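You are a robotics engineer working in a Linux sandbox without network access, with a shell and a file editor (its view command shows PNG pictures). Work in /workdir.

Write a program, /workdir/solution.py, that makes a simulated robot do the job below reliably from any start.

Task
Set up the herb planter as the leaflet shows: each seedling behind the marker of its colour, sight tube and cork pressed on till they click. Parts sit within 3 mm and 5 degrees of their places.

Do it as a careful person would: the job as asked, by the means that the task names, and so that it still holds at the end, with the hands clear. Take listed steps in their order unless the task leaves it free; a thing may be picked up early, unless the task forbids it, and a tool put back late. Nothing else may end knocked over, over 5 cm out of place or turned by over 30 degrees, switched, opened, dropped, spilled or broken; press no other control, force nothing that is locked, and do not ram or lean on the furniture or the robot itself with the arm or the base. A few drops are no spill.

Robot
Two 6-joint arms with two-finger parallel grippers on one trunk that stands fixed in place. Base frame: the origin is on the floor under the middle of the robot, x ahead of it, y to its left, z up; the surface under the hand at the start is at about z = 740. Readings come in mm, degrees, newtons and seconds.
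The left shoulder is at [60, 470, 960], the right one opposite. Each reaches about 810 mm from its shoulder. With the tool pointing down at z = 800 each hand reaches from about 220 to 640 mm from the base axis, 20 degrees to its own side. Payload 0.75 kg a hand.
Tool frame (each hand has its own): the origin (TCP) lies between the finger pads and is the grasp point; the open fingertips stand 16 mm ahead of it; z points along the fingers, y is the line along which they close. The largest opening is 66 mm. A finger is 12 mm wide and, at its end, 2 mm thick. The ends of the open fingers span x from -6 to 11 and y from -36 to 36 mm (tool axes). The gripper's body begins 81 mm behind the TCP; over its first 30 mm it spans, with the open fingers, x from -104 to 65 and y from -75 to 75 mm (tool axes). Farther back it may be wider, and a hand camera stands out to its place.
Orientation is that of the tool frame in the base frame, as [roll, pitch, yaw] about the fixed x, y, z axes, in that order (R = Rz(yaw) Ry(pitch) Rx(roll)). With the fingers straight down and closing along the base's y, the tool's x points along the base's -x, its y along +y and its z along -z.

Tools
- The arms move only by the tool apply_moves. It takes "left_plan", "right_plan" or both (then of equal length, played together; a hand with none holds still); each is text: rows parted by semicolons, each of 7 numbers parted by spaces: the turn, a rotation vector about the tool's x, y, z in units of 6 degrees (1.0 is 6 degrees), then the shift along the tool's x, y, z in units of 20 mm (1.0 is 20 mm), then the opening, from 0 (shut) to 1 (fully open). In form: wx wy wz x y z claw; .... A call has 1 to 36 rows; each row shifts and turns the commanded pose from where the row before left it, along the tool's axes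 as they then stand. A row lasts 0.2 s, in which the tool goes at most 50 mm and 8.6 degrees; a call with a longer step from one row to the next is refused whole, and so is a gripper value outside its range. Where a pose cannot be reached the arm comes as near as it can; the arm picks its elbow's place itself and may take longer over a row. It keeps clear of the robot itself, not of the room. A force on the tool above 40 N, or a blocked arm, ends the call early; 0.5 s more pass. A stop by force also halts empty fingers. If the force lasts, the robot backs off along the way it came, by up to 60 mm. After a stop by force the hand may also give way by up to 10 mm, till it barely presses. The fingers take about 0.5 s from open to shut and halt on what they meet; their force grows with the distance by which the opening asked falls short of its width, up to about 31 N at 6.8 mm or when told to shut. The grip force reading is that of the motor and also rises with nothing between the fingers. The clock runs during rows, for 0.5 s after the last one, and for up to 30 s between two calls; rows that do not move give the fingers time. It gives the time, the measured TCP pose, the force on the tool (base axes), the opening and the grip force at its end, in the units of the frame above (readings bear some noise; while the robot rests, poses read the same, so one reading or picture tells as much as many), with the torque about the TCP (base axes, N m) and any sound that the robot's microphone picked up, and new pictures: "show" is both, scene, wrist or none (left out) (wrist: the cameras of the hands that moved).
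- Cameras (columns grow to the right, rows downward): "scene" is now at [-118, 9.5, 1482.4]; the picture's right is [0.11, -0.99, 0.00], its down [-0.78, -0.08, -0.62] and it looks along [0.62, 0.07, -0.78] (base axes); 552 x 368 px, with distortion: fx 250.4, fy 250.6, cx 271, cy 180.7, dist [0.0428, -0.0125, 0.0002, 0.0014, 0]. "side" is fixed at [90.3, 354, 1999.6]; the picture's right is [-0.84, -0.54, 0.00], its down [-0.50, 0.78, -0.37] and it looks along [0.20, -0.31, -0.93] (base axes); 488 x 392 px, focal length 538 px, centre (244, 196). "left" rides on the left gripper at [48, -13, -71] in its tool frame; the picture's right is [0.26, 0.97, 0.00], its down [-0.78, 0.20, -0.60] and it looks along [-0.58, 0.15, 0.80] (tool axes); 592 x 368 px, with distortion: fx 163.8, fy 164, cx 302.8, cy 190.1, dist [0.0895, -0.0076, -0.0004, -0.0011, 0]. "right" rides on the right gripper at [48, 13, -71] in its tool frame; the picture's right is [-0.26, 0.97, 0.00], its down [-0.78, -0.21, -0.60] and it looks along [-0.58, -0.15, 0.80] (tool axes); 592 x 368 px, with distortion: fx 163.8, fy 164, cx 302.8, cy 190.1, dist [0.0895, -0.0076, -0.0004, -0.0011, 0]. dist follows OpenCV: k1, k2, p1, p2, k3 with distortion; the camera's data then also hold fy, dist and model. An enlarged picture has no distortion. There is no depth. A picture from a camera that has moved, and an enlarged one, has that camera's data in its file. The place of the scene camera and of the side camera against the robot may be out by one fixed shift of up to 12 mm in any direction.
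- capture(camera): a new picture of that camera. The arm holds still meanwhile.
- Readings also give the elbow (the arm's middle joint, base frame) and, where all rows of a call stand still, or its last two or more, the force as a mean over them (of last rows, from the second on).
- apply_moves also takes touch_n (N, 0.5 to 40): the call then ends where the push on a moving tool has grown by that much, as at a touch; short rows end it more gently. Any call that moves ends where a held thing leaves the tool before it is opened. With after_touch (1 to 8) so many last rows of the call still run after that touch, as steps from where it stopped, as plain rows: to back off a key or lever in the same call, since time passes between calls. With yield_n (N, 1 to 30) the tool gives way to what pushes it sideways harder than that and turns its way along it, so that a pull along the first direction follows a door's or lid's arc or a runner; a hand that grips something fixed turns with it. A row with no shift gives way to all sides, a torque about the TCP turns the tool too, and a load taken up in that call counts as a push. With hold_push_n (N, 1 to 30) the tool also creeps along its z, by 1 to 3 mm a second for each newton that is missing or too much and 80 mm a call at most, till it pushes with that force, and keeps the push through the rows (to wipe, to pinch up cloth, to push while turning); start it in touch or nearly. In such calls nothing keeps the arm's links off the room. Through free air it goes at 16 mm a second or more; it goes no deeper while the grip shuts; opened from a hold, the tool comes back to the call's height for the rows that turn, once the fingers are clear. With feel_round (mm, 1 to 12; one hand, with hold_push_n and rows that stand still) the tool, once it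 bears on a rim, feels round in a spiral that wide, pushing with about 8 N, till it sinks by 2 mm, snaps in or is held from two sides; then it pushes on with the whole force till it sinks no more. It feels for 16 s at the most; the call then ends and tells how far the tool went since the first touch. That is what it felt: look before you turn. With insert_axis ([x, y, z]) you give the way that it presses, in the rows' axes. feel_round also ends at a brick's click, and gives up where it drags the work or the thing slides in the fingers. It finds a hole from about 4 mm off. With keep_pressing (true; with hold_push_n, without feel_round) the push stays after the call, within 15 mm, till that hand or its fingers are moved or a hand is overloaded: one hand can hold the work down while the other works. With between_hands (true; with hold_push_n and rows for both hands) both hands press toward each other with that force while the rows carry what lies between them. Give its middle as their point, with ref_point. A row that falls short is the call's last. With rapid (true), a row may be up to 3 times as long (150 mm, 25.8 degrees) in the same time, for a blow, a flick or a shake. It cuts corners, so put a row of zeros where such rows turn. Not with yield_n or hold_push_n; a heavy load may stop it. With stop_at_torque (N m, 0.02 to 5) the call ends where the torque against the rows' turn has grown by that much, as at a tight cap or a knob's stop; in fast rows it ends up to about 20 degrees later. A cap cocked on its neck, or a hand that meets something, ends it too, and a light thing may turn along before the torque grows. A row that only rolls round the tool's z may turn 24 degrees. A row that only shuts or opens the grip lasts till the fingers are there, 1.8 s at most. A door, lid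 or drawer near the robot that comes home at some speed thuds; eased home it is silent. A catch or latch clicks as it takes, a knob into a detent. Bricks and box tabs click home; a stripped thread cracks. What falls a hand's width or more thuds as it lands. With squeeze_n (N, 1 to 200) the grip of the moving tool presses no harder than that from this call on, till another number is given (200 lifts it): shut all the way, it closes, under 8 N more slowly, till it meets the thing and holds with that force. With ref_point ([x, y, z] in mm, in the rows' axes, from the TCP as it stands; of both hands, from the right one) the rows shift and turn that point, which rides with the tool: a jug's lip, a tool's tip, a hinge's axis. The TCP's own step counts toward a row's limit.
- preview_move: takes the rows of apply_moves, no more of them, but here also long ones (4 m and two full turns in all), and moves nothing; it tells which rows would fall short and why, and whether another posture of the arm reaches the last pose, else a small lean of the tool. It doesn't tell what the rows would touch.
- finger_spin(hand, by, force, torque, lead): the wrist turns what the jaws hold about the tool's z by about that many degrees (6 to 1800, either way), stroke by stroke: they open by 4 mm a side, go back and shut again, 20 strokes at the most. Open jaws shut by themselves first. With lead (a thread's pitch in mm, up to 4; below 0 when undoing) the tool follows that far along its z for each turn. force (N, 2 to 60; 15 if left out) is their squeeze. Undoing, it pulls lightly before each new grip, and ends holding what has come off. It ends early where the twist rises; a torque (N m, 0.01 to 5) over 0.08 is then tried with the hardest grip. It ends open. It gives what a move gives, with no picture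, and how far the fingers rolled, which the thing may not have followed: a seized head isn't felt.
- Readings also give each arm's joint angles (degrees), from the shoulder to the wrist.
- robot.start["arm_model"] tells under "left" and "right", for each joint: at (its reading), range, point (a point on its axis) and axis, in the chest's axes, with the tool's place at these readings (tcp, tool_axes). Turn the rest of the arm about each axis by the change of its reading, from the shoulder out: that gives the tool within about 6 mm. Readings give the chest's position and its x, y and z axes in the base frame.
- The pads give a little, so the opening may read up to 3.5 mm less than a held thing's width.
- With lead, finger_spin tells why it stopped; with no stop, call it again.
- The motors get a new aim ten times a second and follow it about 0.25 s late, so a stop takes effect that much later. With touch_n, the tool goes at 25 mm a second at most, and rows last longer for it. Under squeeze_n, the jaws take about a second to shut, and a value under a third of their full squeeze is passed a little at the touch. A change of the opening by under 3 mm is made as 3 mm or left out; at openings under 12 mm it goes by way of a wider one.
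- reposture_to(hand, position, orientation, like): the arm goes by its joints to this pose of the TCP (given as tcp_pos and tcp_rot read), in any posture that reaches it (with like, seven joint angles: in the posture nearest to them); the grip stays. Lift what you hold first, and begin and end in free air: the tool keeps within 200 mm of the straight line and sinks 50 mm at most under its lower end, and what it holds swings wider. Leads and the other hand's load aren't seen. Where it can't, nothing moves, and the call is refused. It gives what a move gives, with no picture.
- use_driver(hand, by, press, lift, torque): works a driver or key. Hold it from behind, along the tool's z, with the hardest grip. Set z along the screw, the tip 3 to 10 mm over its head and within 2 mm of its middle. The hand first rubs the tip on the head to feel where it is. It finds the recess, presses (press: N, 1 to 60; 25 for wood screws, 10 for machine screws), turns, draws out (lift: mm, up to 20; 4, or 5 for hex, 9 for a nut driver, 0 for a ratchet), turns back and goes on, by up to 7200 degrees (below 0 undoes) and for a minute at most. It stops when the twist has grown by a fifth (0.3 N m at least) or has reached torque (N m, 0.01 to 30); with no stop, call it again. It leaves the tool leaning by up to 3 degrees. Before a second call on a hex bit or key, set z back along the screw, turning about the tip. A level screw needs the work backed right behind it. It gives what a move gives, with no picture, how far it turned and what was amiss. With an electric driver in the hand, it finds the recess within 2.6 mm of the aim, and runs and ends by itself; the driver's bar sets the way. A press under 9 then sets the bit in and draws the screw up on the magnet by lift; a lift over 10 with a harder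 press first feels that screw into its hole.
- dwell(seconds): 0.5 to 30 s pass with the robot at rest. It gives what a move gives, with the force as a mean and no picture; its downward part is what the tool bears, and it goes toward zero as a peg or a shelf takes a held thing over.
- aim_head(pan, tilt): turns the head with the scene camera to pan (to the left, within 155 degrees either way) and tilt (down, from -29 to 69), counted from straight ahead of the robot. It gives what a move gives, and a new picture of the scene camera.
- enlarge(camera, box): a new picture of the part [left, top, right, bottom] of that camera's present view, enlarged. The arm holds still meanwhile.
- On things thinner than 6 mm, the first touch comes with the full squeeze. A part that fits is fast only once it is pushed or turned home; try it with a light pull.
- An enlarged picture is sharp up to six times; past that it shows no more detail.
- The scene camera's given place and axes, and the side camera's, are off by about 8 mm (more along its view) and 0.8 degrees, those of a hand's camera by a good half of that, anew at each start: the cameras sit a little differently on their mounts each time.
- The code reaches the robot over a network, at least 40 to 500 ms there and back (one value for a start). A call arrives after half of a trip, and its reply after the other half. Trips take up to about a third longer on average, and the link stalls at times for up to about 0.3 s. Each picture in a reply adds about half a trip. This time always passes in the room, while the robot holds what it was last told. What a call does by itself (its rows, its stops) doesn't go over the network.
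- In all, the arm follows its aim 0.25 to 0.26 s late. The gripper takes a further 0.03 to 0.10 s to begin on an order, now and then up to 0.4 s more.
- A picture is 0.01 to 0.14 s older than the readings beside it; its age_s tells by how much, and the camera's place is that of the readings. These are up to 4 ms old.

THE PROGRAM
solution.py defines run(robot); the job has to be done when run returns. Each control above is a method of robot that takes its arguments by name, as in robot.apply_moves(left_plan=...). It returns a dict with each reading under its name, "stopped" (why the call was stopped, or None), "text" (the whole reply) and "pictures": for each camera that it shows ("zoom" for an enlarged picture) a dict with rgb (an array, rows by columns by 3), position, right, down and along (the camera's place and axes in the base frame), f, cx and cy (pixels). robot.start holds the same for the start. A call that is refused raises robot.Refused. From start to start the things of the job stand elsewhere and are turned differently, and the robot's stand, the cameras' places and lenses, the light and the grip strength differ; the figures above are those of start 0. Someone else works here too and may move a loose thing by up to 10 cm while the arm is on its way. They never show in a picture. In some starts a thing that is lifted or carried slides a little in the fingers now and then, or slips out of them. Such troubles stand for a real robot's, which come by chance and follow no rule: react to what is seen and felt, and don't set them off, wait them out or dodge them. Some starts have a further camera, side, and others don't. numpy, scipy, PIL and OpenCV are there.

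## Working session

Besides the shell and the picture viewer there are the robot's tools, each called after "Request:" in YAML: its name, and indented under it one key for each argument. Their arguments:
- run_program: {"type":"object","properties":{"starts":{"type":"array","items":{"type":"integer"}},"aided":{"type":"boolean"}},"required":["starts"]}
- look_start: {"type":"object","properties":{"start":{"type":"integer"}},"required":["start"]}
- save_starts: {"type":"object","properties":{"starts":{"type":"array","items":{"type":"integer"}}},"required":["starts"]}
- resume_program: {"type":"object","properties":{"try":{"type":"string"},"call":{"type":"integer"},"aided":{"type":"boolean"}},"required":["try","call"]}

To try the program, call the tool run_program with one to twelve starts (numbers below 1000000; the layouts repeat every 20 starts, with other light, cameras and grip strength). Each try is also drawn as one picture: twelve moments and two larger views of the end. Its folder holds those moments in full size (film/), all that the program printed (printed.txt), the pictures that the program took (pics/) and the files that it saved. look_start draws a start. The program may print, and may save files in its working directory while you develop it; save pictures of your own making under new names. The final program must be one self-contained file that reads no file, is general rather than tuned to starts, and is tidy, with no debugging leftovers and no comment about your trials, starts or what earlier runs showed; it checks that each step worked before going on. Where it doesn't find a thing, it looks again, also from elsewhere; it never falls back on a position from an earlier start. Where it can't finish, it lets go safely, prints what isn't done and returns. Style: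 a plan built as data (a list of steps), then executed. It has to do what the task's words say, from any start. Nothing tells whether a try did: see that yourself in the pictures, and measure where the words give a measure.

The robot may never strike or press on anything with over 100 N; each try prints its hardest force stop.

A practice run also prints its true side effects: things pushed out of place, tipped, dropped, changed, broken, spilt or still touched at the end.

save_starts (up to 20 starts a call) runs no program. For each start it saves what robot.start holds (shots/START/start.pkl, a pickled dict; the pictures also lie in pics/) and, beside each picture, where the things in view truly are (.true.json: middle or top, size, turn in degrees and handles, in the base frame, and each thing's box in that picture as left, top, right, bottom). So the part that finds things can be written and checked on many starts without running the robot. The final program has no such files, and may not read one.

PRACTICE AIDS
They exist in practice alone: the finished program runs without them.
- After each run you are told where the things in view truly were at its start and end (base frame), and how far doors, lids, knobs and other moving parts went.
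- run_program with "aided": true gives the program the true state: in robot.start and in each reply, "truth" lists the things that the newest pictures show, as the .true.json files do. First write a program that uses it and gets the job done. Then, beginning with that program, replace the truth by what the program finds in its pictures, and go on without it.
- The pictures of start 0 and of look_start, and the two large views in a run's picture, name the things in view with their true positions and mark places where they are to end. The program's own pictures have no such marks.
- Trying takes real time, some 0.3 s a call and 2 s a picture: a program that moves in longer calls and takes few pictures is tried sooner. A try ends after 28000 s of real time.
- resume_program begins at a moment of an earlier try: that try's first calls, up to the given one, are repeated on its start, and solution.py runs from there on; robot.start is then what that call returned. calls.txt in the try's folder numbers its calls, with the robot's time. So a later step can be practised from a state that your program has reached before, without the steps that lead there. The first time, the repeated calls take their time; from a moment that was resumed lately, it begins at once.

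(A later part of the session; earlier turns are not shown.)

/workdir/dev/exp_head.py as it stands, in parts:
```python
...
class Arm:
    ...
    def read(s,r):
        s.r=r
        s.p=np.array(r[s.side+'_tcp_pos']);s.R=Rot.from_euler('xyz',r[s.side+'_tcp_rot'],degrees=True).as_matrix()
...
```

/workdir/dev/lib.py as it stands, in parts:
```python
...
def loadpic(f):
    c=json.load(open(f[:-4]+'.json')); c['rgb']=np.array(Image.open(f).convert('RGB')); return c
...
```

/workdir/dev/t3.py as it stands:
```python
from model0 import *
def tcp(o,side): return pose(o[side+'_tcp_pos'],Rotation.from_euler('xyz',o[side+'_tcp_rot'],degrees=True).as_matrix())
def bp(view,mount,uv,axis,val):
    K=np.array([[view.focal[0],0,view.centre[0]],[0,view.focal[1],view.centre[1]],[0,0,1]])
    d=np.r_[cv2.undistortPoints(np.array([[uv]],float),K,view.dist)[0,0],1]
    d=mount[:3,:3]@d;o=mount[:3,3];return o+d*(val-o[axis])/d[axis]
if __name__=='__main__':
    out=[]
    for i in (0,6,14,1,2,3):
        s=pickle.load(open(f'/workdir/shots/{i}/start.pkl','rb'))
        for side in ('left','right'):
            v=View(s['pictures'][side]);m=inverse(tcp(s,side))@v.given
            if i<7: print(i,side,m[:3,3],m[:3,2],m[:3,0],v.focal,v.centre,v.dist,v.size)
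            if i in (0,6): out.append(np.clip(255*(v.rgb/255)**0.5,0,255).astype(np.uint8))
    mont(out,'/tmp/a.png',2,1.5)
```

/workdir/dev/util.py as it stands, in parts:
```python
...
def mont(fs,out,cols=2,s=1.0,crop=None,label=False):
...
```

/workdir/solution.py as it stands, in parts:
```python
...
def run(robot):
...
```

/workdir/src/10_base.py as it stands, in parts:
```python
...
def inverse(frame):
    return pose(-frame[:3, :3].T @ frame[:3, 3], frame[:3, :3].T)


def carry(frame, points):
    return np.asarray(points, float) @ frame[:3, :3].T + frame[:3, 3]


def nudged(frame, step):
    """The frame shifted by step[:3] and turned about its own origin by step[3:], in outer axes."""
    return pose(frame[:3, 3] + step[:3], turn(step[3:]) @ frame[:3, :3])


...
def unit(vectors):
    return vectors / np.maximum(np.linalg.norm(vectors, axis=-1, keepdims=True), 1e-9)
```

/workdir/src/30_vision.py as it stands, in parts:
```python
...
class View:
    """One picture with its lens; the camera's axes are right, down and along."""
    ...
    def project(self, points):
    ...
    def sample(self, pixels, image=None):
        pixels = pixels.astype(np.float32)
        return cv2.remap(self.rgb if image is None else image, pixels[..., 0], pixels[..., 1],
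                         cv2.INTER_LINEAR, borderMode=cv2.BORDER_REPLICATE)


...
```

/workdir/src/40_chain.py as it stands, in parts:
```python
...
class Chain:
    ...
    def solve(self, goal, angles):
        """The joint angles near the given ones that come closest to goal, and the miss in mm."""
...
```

View /tmp/a.png

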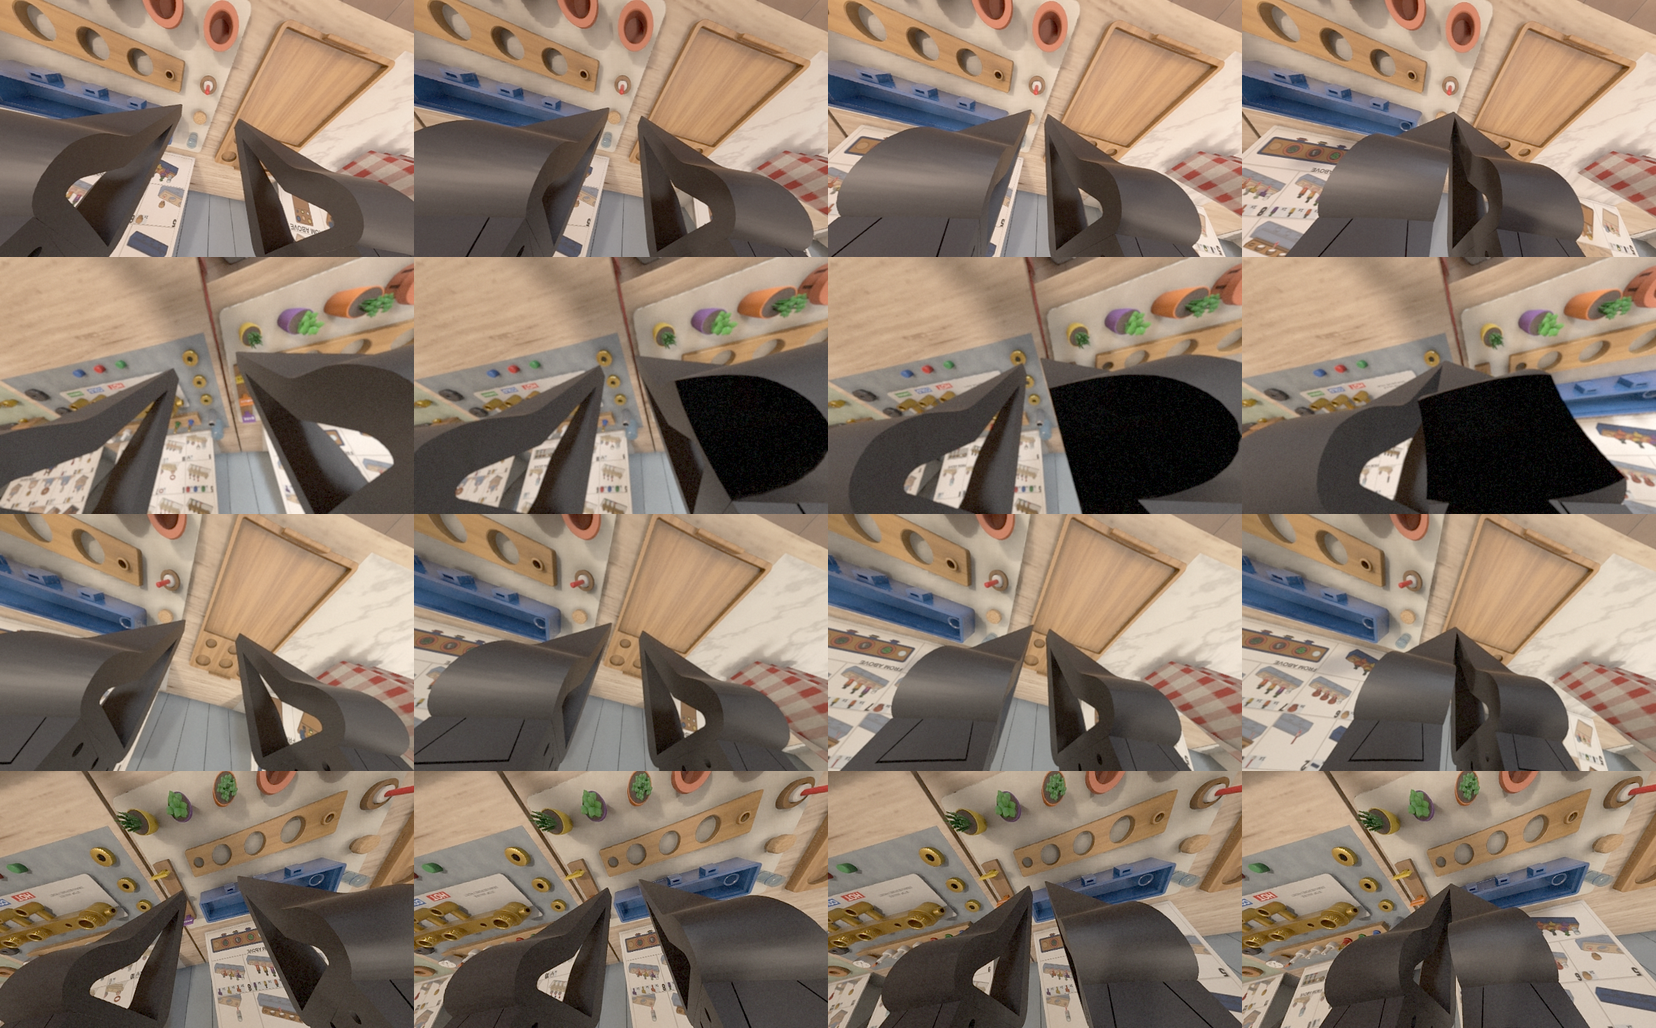

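View /tmp/b.png

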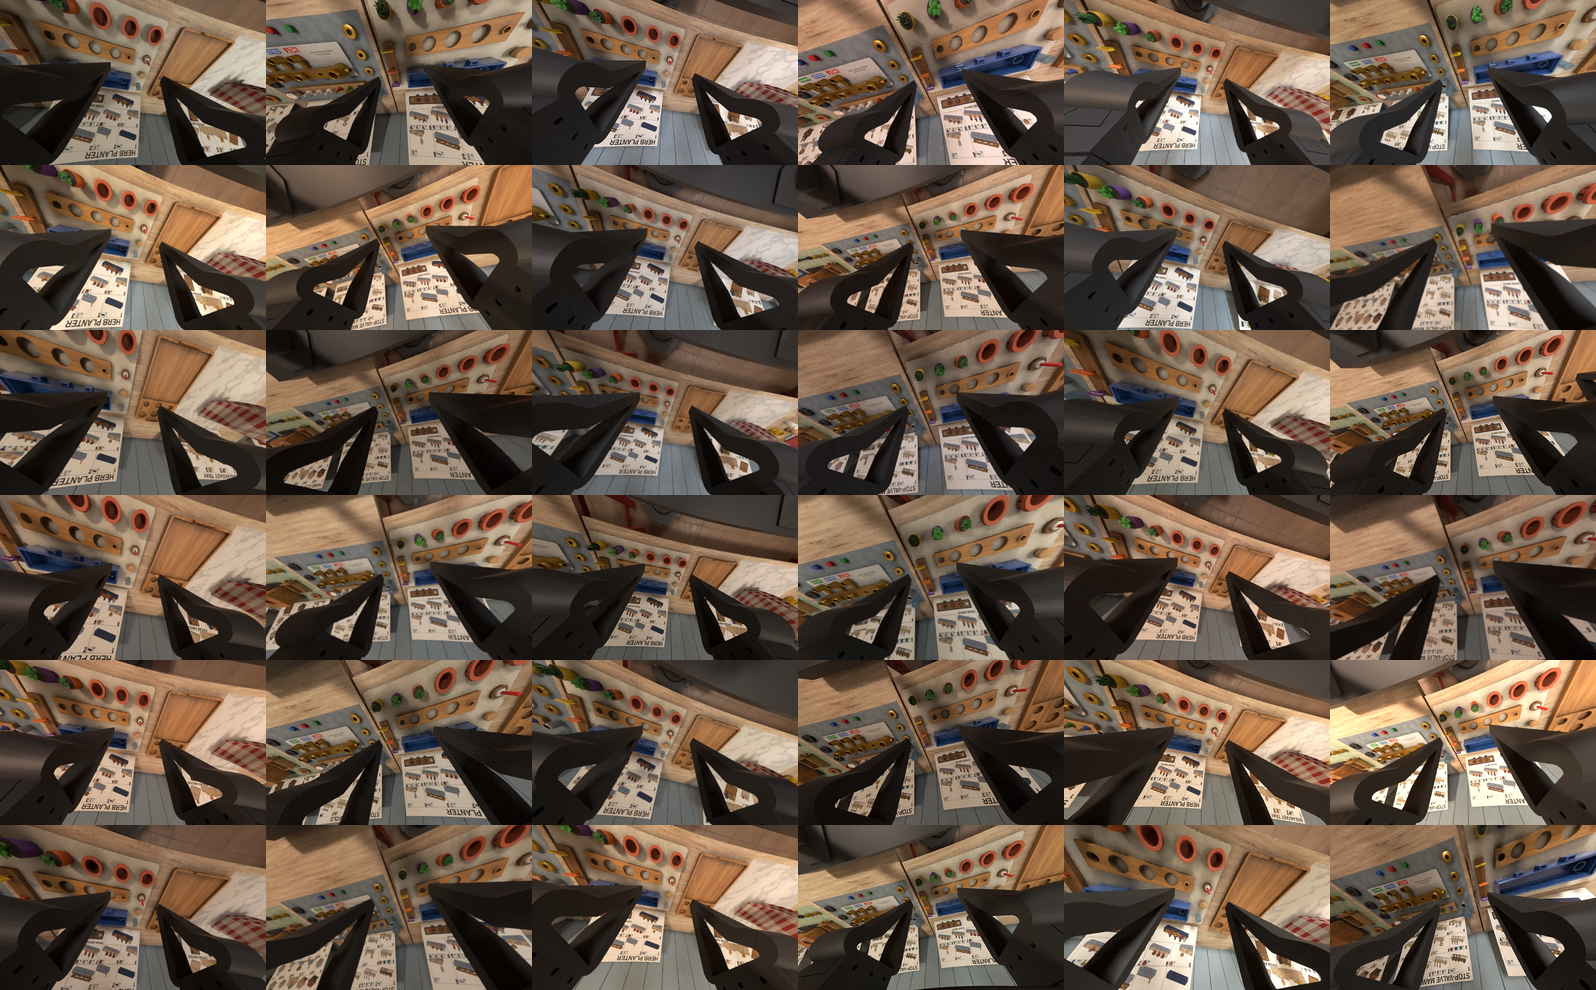

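```bash
cd /workdir/dev; cat > t4.py <<'EOF'
from t3 import *
from scipy.optimize import least_squares
v=View(loadpic('../runs/006_start6/pics/003_left.png'))
L=pickle.load(open('../runs/006_start6/log.pkl','rb'))
m=inverse(tcp(L[3],'left'))@v.given
P=np.array([[6,-33,16],[-6,-33,16],[6,33,16],[-6,33,16.]]);U=np.array([[250,143],[250,155],[359,171],[354,183]])
r=least_squares(lambda x:(v.project(carry(inverse(nudged(m,np.r_[x,0,0,0])),P))-U).ravel(),np.zeros(3));print(r.x,r.fun)
m=nudged(m,np.r_[r.x,0,0,0])
for uv,y in (((150,320),-33),((200,238),-33),((397,335),33),((367,193),33),((404,331),33),((490,290),33),((530,288),33),((492,236),33),((440,238),33),((413,227),33),((64,230),-33),((120,168),-33),((175,180),-33)):
    print(uv,bp(v,m,uv,1,y))
def plane(a,b,sg):
    o=m[:3,3]*[1,sg,1];a=bp(v,m,a,2,0)*[1,sg,1];b=bp(v,m,b,2,0)*[1,sg,1];n=unit(np.cross(a-o,b-o));return n,n@o
n1,d1=plane((245,143),(120,150),-1);n2,d2=plane((361,172),(440,218),1)
for z in (16,0,-20,-30): print(z,np.linalg.solve([n1,n2,[0,0,1]],[d1,d2,z]))
im=np.clip(255*(v.rgb/255)**0.5,0,255).astype(np.uint8)
mont([im],'/tmp/a.png',1,2)
EOF
python3 t4.py
```

```text
[-3.25 -1.54 -2.21] [ 0.88 -2.33 -0.47  5.05  1.46 -3.12 -2.14  0.56]
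(150, 320) [ -4.37 -33.   -59.76]
(200, 238) [ -3.28 -33.   -41.13]
(397, 335) [-15.48  33.   -55.83]
(367, 193) [ 1.52 33.   -3.49]
(404, 331) [-11.66  33.   -55.76]
(490, 290) [ 17.45  33.   -55.78]
(530, 288) [ 23.07  33.   -57.52]
(492, 236) [ 25.6   33.   -48.51]
(440, 238) [ 16.59  33.   -42.68]
(413, 227) [ 11.9   33.   -35.02]
(64, 230) [ 25.68 -33.   -61.22]
(120, 168) [ 28.76 -33.   -54.22]
(175, 180) [ 21.4 -33.  -46. ]
16 [-0.89 49.08 16.  ]
0 [-1.93 68.59  0.  ]
-20 [ -3.22  92.97 -20.  ]
-30 [ -3.86 105.16 -30.  ]
```

View /tmp/a.png

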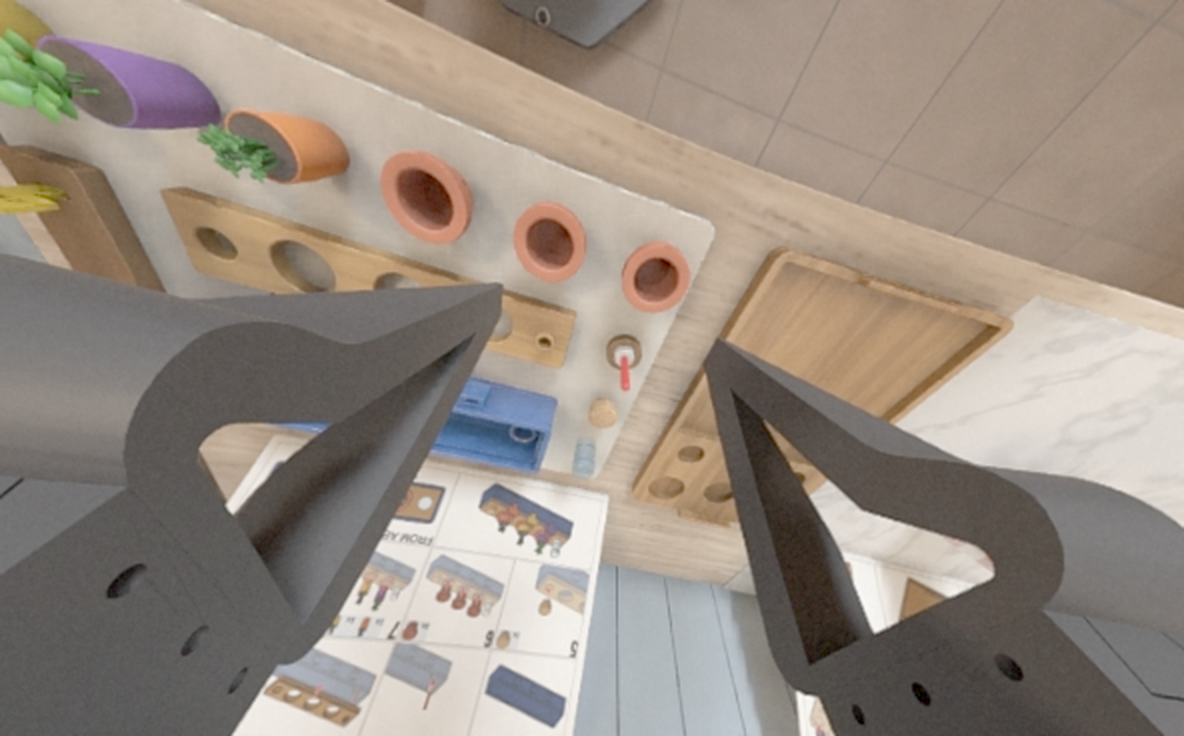

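```bash
cd /workdir/dev; cat > t5.py <<'EOF'
from t3 import *
from scipy.optimize import least_squares
from scipy.ndimage import gaussian_filter
# finger silhouettes: bundle adjustment over many cameras
cams=[]
for st in (0,6,14):
    L=pickle.load(open(f'../runs/006_start{st}/log.pkl','rb'))
    L=[o for o in L[1:] if 'left' in o['pictures']]
    for side in ('left','right'):
        fs=sorted(glob.glob(f'../runs/006_start{st}/pics/*{side}.png'))[1:]
        vs=[(View(loadpic(f)),o[side+'_finger_gap']) for f,o in zip(fs,L)][:3]
        cams.append((side,inverse(tcp(L[0],side))@vs[0][0].given,vs))
for i in range(1,20):
    if i in(6,14): continue
    s=pickle.load(open(f'/workdir/shots/{i}/start.pkl','rb'))
    for side in ('left','right'):
        v=View(s['pictures'][side]);cams.append((side,inverse(tcp(s,side))@v.given,[(v,s[side+'_finger_gap'])]))
X=np.array([-5,0.,-14,6,6,2,14,18,6.]) # bx,by,bx2,by2,ax,at,cx,cy, ax_in
def pts(X,gap):
    bx,by,bx2,by2,ax,at,cx,cy,axi=X
    out=[];tan=[];sg=[]
    for s in (1,-1):
        for a,b,t,o in (((bx,by,16),(bx2,by2,-50),np.linspace(0.05,0.9,24),1),((ax,at,16),(cx,cy,-20),np.linspace(0.06,0.75,14),-1),((bx,by,16),(axi,by,16),np.linspace(0.2,0.8,5),-1)):
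            a=(np.array(a)+[0,gap/2,0])*[1,s,1];b=(np.array(b)+[0,gap/2,0])*[1,s,1]
            out.append(a+t[:,None]*(b-a));tan.append(np.tile(unit(b-a),(len(t),1)));sg+= [o*s]*len(t)
    return np.vstack(out),np.vstack(tan),np.array(sg)
def pix(v,m,X,gap):
    P,T,sg=pts(X,gap);u=v.project(carry(inverse(m),P));d=unit(v.project(carry(inverse(m),P+0.05*T))-u)
    return u,d[:,::-1]*(1,-1)*sg[:,None]
def bright(v): return cv2.GaussianBlur(np.log(v.rgb.max(axis=2)+12),(0,0),0.8)
def coarse(m,vs,X,w):
    g=np.stack(np.meshgrid(np.arange(-12,12.1,1),np.arange(-12,12.1,1),np.arange(-15,15.1,1.5)),-1).reshape(-1,3)
    sc=0
    for v,gap in vs[:1]:
        P,_,_=pts(X,gap);u,n=pix(v,m,X,gap)
        U=v.project(carry(inverse(m),P)[None]-(g@m[:3,:3])[:,None])
        b=bright(v);sc=sc+np.clip(v.sample(U+w*n,b)-v.sample(U-w*n,b),-0.3,0.7).mean(1)
    k=sc.argmax();return np.r_[g[k],0,0,0],sc[k]
def measure(v,m,X,gap,reach):
    u,n=pix(v,m,X,gap);run=np.arange(-reach,reach+0.01,0.25)
    I=v.sample(u[:,None]+run[:,None]*n[:,None],cv2.GaussianBlur(v.rgb.max(axis=2),(0,0),0.8))
    d=(I[:,4:]-I[:,:-4])*np.exp(-0.5*(run[2:-2]/reach)**2);k=d.argmax(1)
    w=np.clip(d.max(1)/15,0,1)*(I[np.arange(len(k)),np.maximum(k-6,0)]<90)
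    return u+run[2:-2][k][:,None]*n,n,w
if __name__=='__main__':
  for outer in range(3):
    C=[];
    for side,m,vs in cams:
        c,sc=coarse(m,vs,X,4 if outer<2 else 2.5);C.append(c)
    C=np.array(C)
    for reach in (12,8,5,3,3):
        M=[[measure(v,nudged(m,c),X,gap,reach) for v,gap in vs] for (side,m,vs),c in zip(cams,C)]
        def res(i,X,c):
            side,m,vs=cams[i]
            return np.concatenate([((pix(v,nudged(m,c),X,gap)[0]-u)*n).sum(1)*w for (v,gap),(u,n,w) in zip(vs,M[i])])
        for it in range(3):
            N=9+6*len(cams);H=np.zeros((N,N));g=np.zeros(N);rr=[]
            for i in range(len(cams)):
                r=res(i,X,C[i]);rr.append(r);J=np.zeros((len(r),N))
                for k in range(9): J[:,k]=(res(i,X+0.01*np.eye(9)[k],C[i])-r)/0.01
                for k in range(6): J[:,9+6*i+k]=(res(i,X,C[i]+0.01*np.eye(6)[k])-r)/0.01
                w=1/(1+(r/(reach/6))**2)/1.0
                H+=J.T@(J*w[:,None]);g-=J.T@(r*w)
            pr=np.r_[np.full(9,1e-3),np.tile([1/25,1/25,1/25,4,4,4],len(cams))];H+=np.diag(pr);g[9:]-=pr[9:]*C.ravel()
            H[0,0]+=1e4;g[0]+=1e4*(-6-X[0])
            d=np.linalg.solve(H,g);X=X+d[:9];C=C+d[9:].reshape(-1,6)
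    print(X,np.median(np.abs(np.concatenate(rr))),C.mean(0),C.std(0))
  print(C[:12]);print(np.round([np.percentile(np.abs(r),80) for r in rr],1))
  pickle.dump((X,C),open('finger.pkl','wb'))
  out=[]
  for i in (0,2,3,4,6,7):
    side,m,vs=cams[i];v,gap=vs[0];im=np.clip(255*(v.rgb/255)**0.5,0,255).astype(np.uint8)
    for u in pix(v,nudged(m,C[i]),X,gap)[0]: cv2.circle(im,(int(u[0]*16),int(u[1]*16)),14,(0,255,0),-1,cv2.LINE_AA,4)
    out.append(im[100:,120:480])
  mont(out,'/tmp/a.png',3,1.4)
EOF
time python3 t5.py
```

```text
[-6.    2.76 -8.97  7.29  4.85  8.81 20.    9.79 23.97] 0.0010244223377097357 [-2.96 -0.11  0.23  0.05 -0.04 -0.07] [5.28 9.55 6.67 0.19 0.23 0.23]
[ -6.     4.21 -13.58  14.63   2.11 -17.94  19.07   1.79 -37.75] 0.052942821877537335 [-5.83 -0.56 -1.03  0.03 -0.1  -0.03] [3.96 5.84 5.29 0.15 0.14 0.18]
[  -6.      4.47  -13.7    15.34   -0.44  -69.92   17.15  -15.72 -183.93] 0.020353674003185374 [-4.35  0.81  0.08  0.   -0.07 -0.02] [6.21 6.43 4.02 0.14 0.13 0.13]
[[ -5.58  -1.62  -2.65  -0.1    0.    -0.24]
 [ -2.57   4.29   3.12  -0.05  -0.04   0.23]
 [ -7.85  -3.49   2.47  -0.     0.18  -0.17]
 [-12.59   9.39   5.16  -0.09  -0.28  -0.28]
 [ -5.37  -4.08   4.61  -0.08   0.05  -0.32]
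 [  2.9   11.63  -2.08  -0.19  -0.17  -0.28]
 [ -8.78  -2.18  -2.9    0.12  -0.29   0.01]
 [  5.18  12.54   1.77  -0.13   0.04  -0.12]
 [-12.    -2.66  -0.51   0.14  -0.22   0.07]
 [  7.87   5.57   1.64   0.06   0.22  -0.13]
 [ -2.67  -6.94   0.23   0.26  -0.04   0.08]
 [ -3.71   4.81   0.54  -0.15  -0.01  -0.07]]
[0.2 0.5 0.5 0.3 0.4 0.4 0.2 0.2 0.2 0.4 0.3 0.3 0.2 0.5 0.3 0.3 0.3 0.5 0.2 0.5 0.2 0.4 0.2 0.4 0.5 0.4 0.4 0.3 0.3 0.3 0.1 0.5 0.3 0.4 0.1 0.3 0.3 0.7 0.1 0.3]
real	0m59.398s
user	1m16.259s
sys	0m7.655s
```

View /tmp/a.png

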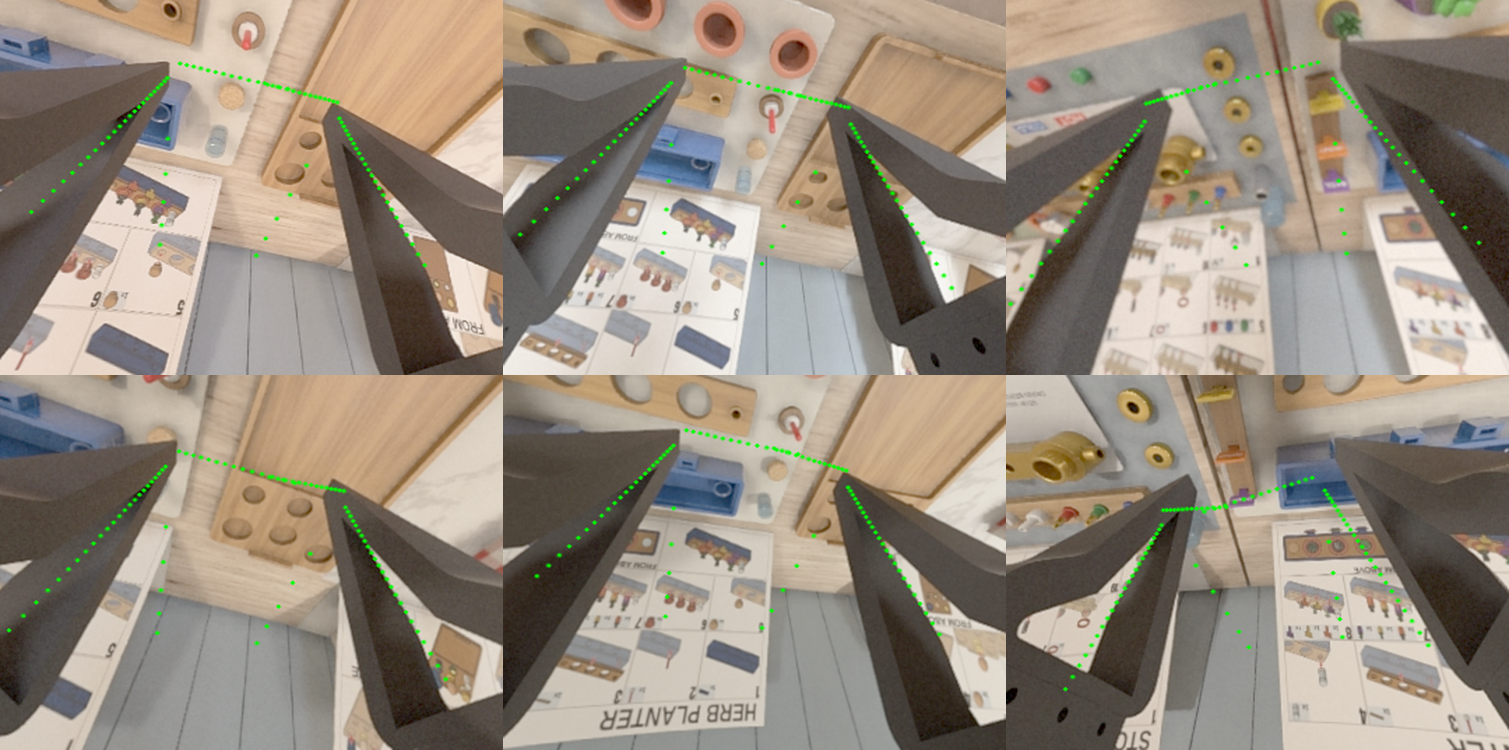

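```bash
cd /workdir/dev; python3 - <<'EOF'
s=open('t5.py').read()
s=s.replace("    return u,d[:,::-1]*(1,-1)*sg[:,None]","""    n=d[:,::-1]*(1,-1)
    c=v.project(carry(inverse(m),np.c_[0*P[:,0]+3,np.sign(P[:,1])*(gap/2+3),0*P[:,0]-5]))
    return u,n*np.sign(((u-c)*n).sum(1))[:,None]""").replace("(axi,by,16)","(ax,by,16)").replace("X=np.array([-5,0.,-14,6,6,2,14,18,6.])","X=np.array([-6,0.,-10,4,4,2,16,14,6.])").replace("for outer in range(3)","for outer in range(2)")
open('t5.py','w').write(s)
EOF
time python3 t5.py
```

```text
[ -6.     0.08 -29.41   6.61   3.62   2.99  11.23  18.03   6.  ] 0.21367493508671315 [-3.34 -0.23 -0.9   0.05 -0.06  0.02] [4.21 2.71 5.15 0.26 0.18 0.2 ]
[ -6.     0.07 -29.44   6.62   3.67   2.87  11.26  17.96   6.  ] 0.21623557478014852 [-3.24 -0.27 -1.11  0.06 -0.06  0.01] [4.17 2.61 4.77 0.25 0.18 0.2 ]
[[ -3.7    2.21   2.89   0.04   0.42  -0.09]
 [  0.45   1.04  -4.25  -0.54  -0.09   0.16]
 [ -3.83  -1.88  -4.62  -0.28   0.09  -0.04]
 [-14.64   2.54   7.44   0.49   0.08   0.02]
 [ -1.78  -0.59   0.27  -0.01  -0.37   0.21]
 [ -3.42   1.2    0.31  -0.08  -0.18   0.5 ]
 [ -6.02  -0.06   2.43   0.2   -0.36  -0.11]
 [ -1.     0.42  -7.34   0.06   0.01   0.19]
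 [ -8.41  -0.78  -7.27   0.37  -0.06   0.18]
 [  4.67  -3.05  -3.57   0.42  -0.02   0.07]
 [  1.35  -6.1   -8.3    0.08  -0.21  -0.07]
 [  0.24   4.26  -2.65  -0.01  -0.11   0.14]]
[0.3 0.3 0.3 0.3 0.3 0.3 0.3 0.4 0.3 0.3 0.3 0.4 0.3 0.3 0.3 0.3 0.3 0.3 0.3 0.3 0.3 0.3 0.3 0.3 0.3 0.3 0.3 0.4 0.3 0.3 0.3 0.3 0.3 0.3 0.3 0.3 0.3 0.3 0.3 0.3]
real	0m36.688s
user	0m49.574s
sys	0m3.592s
```

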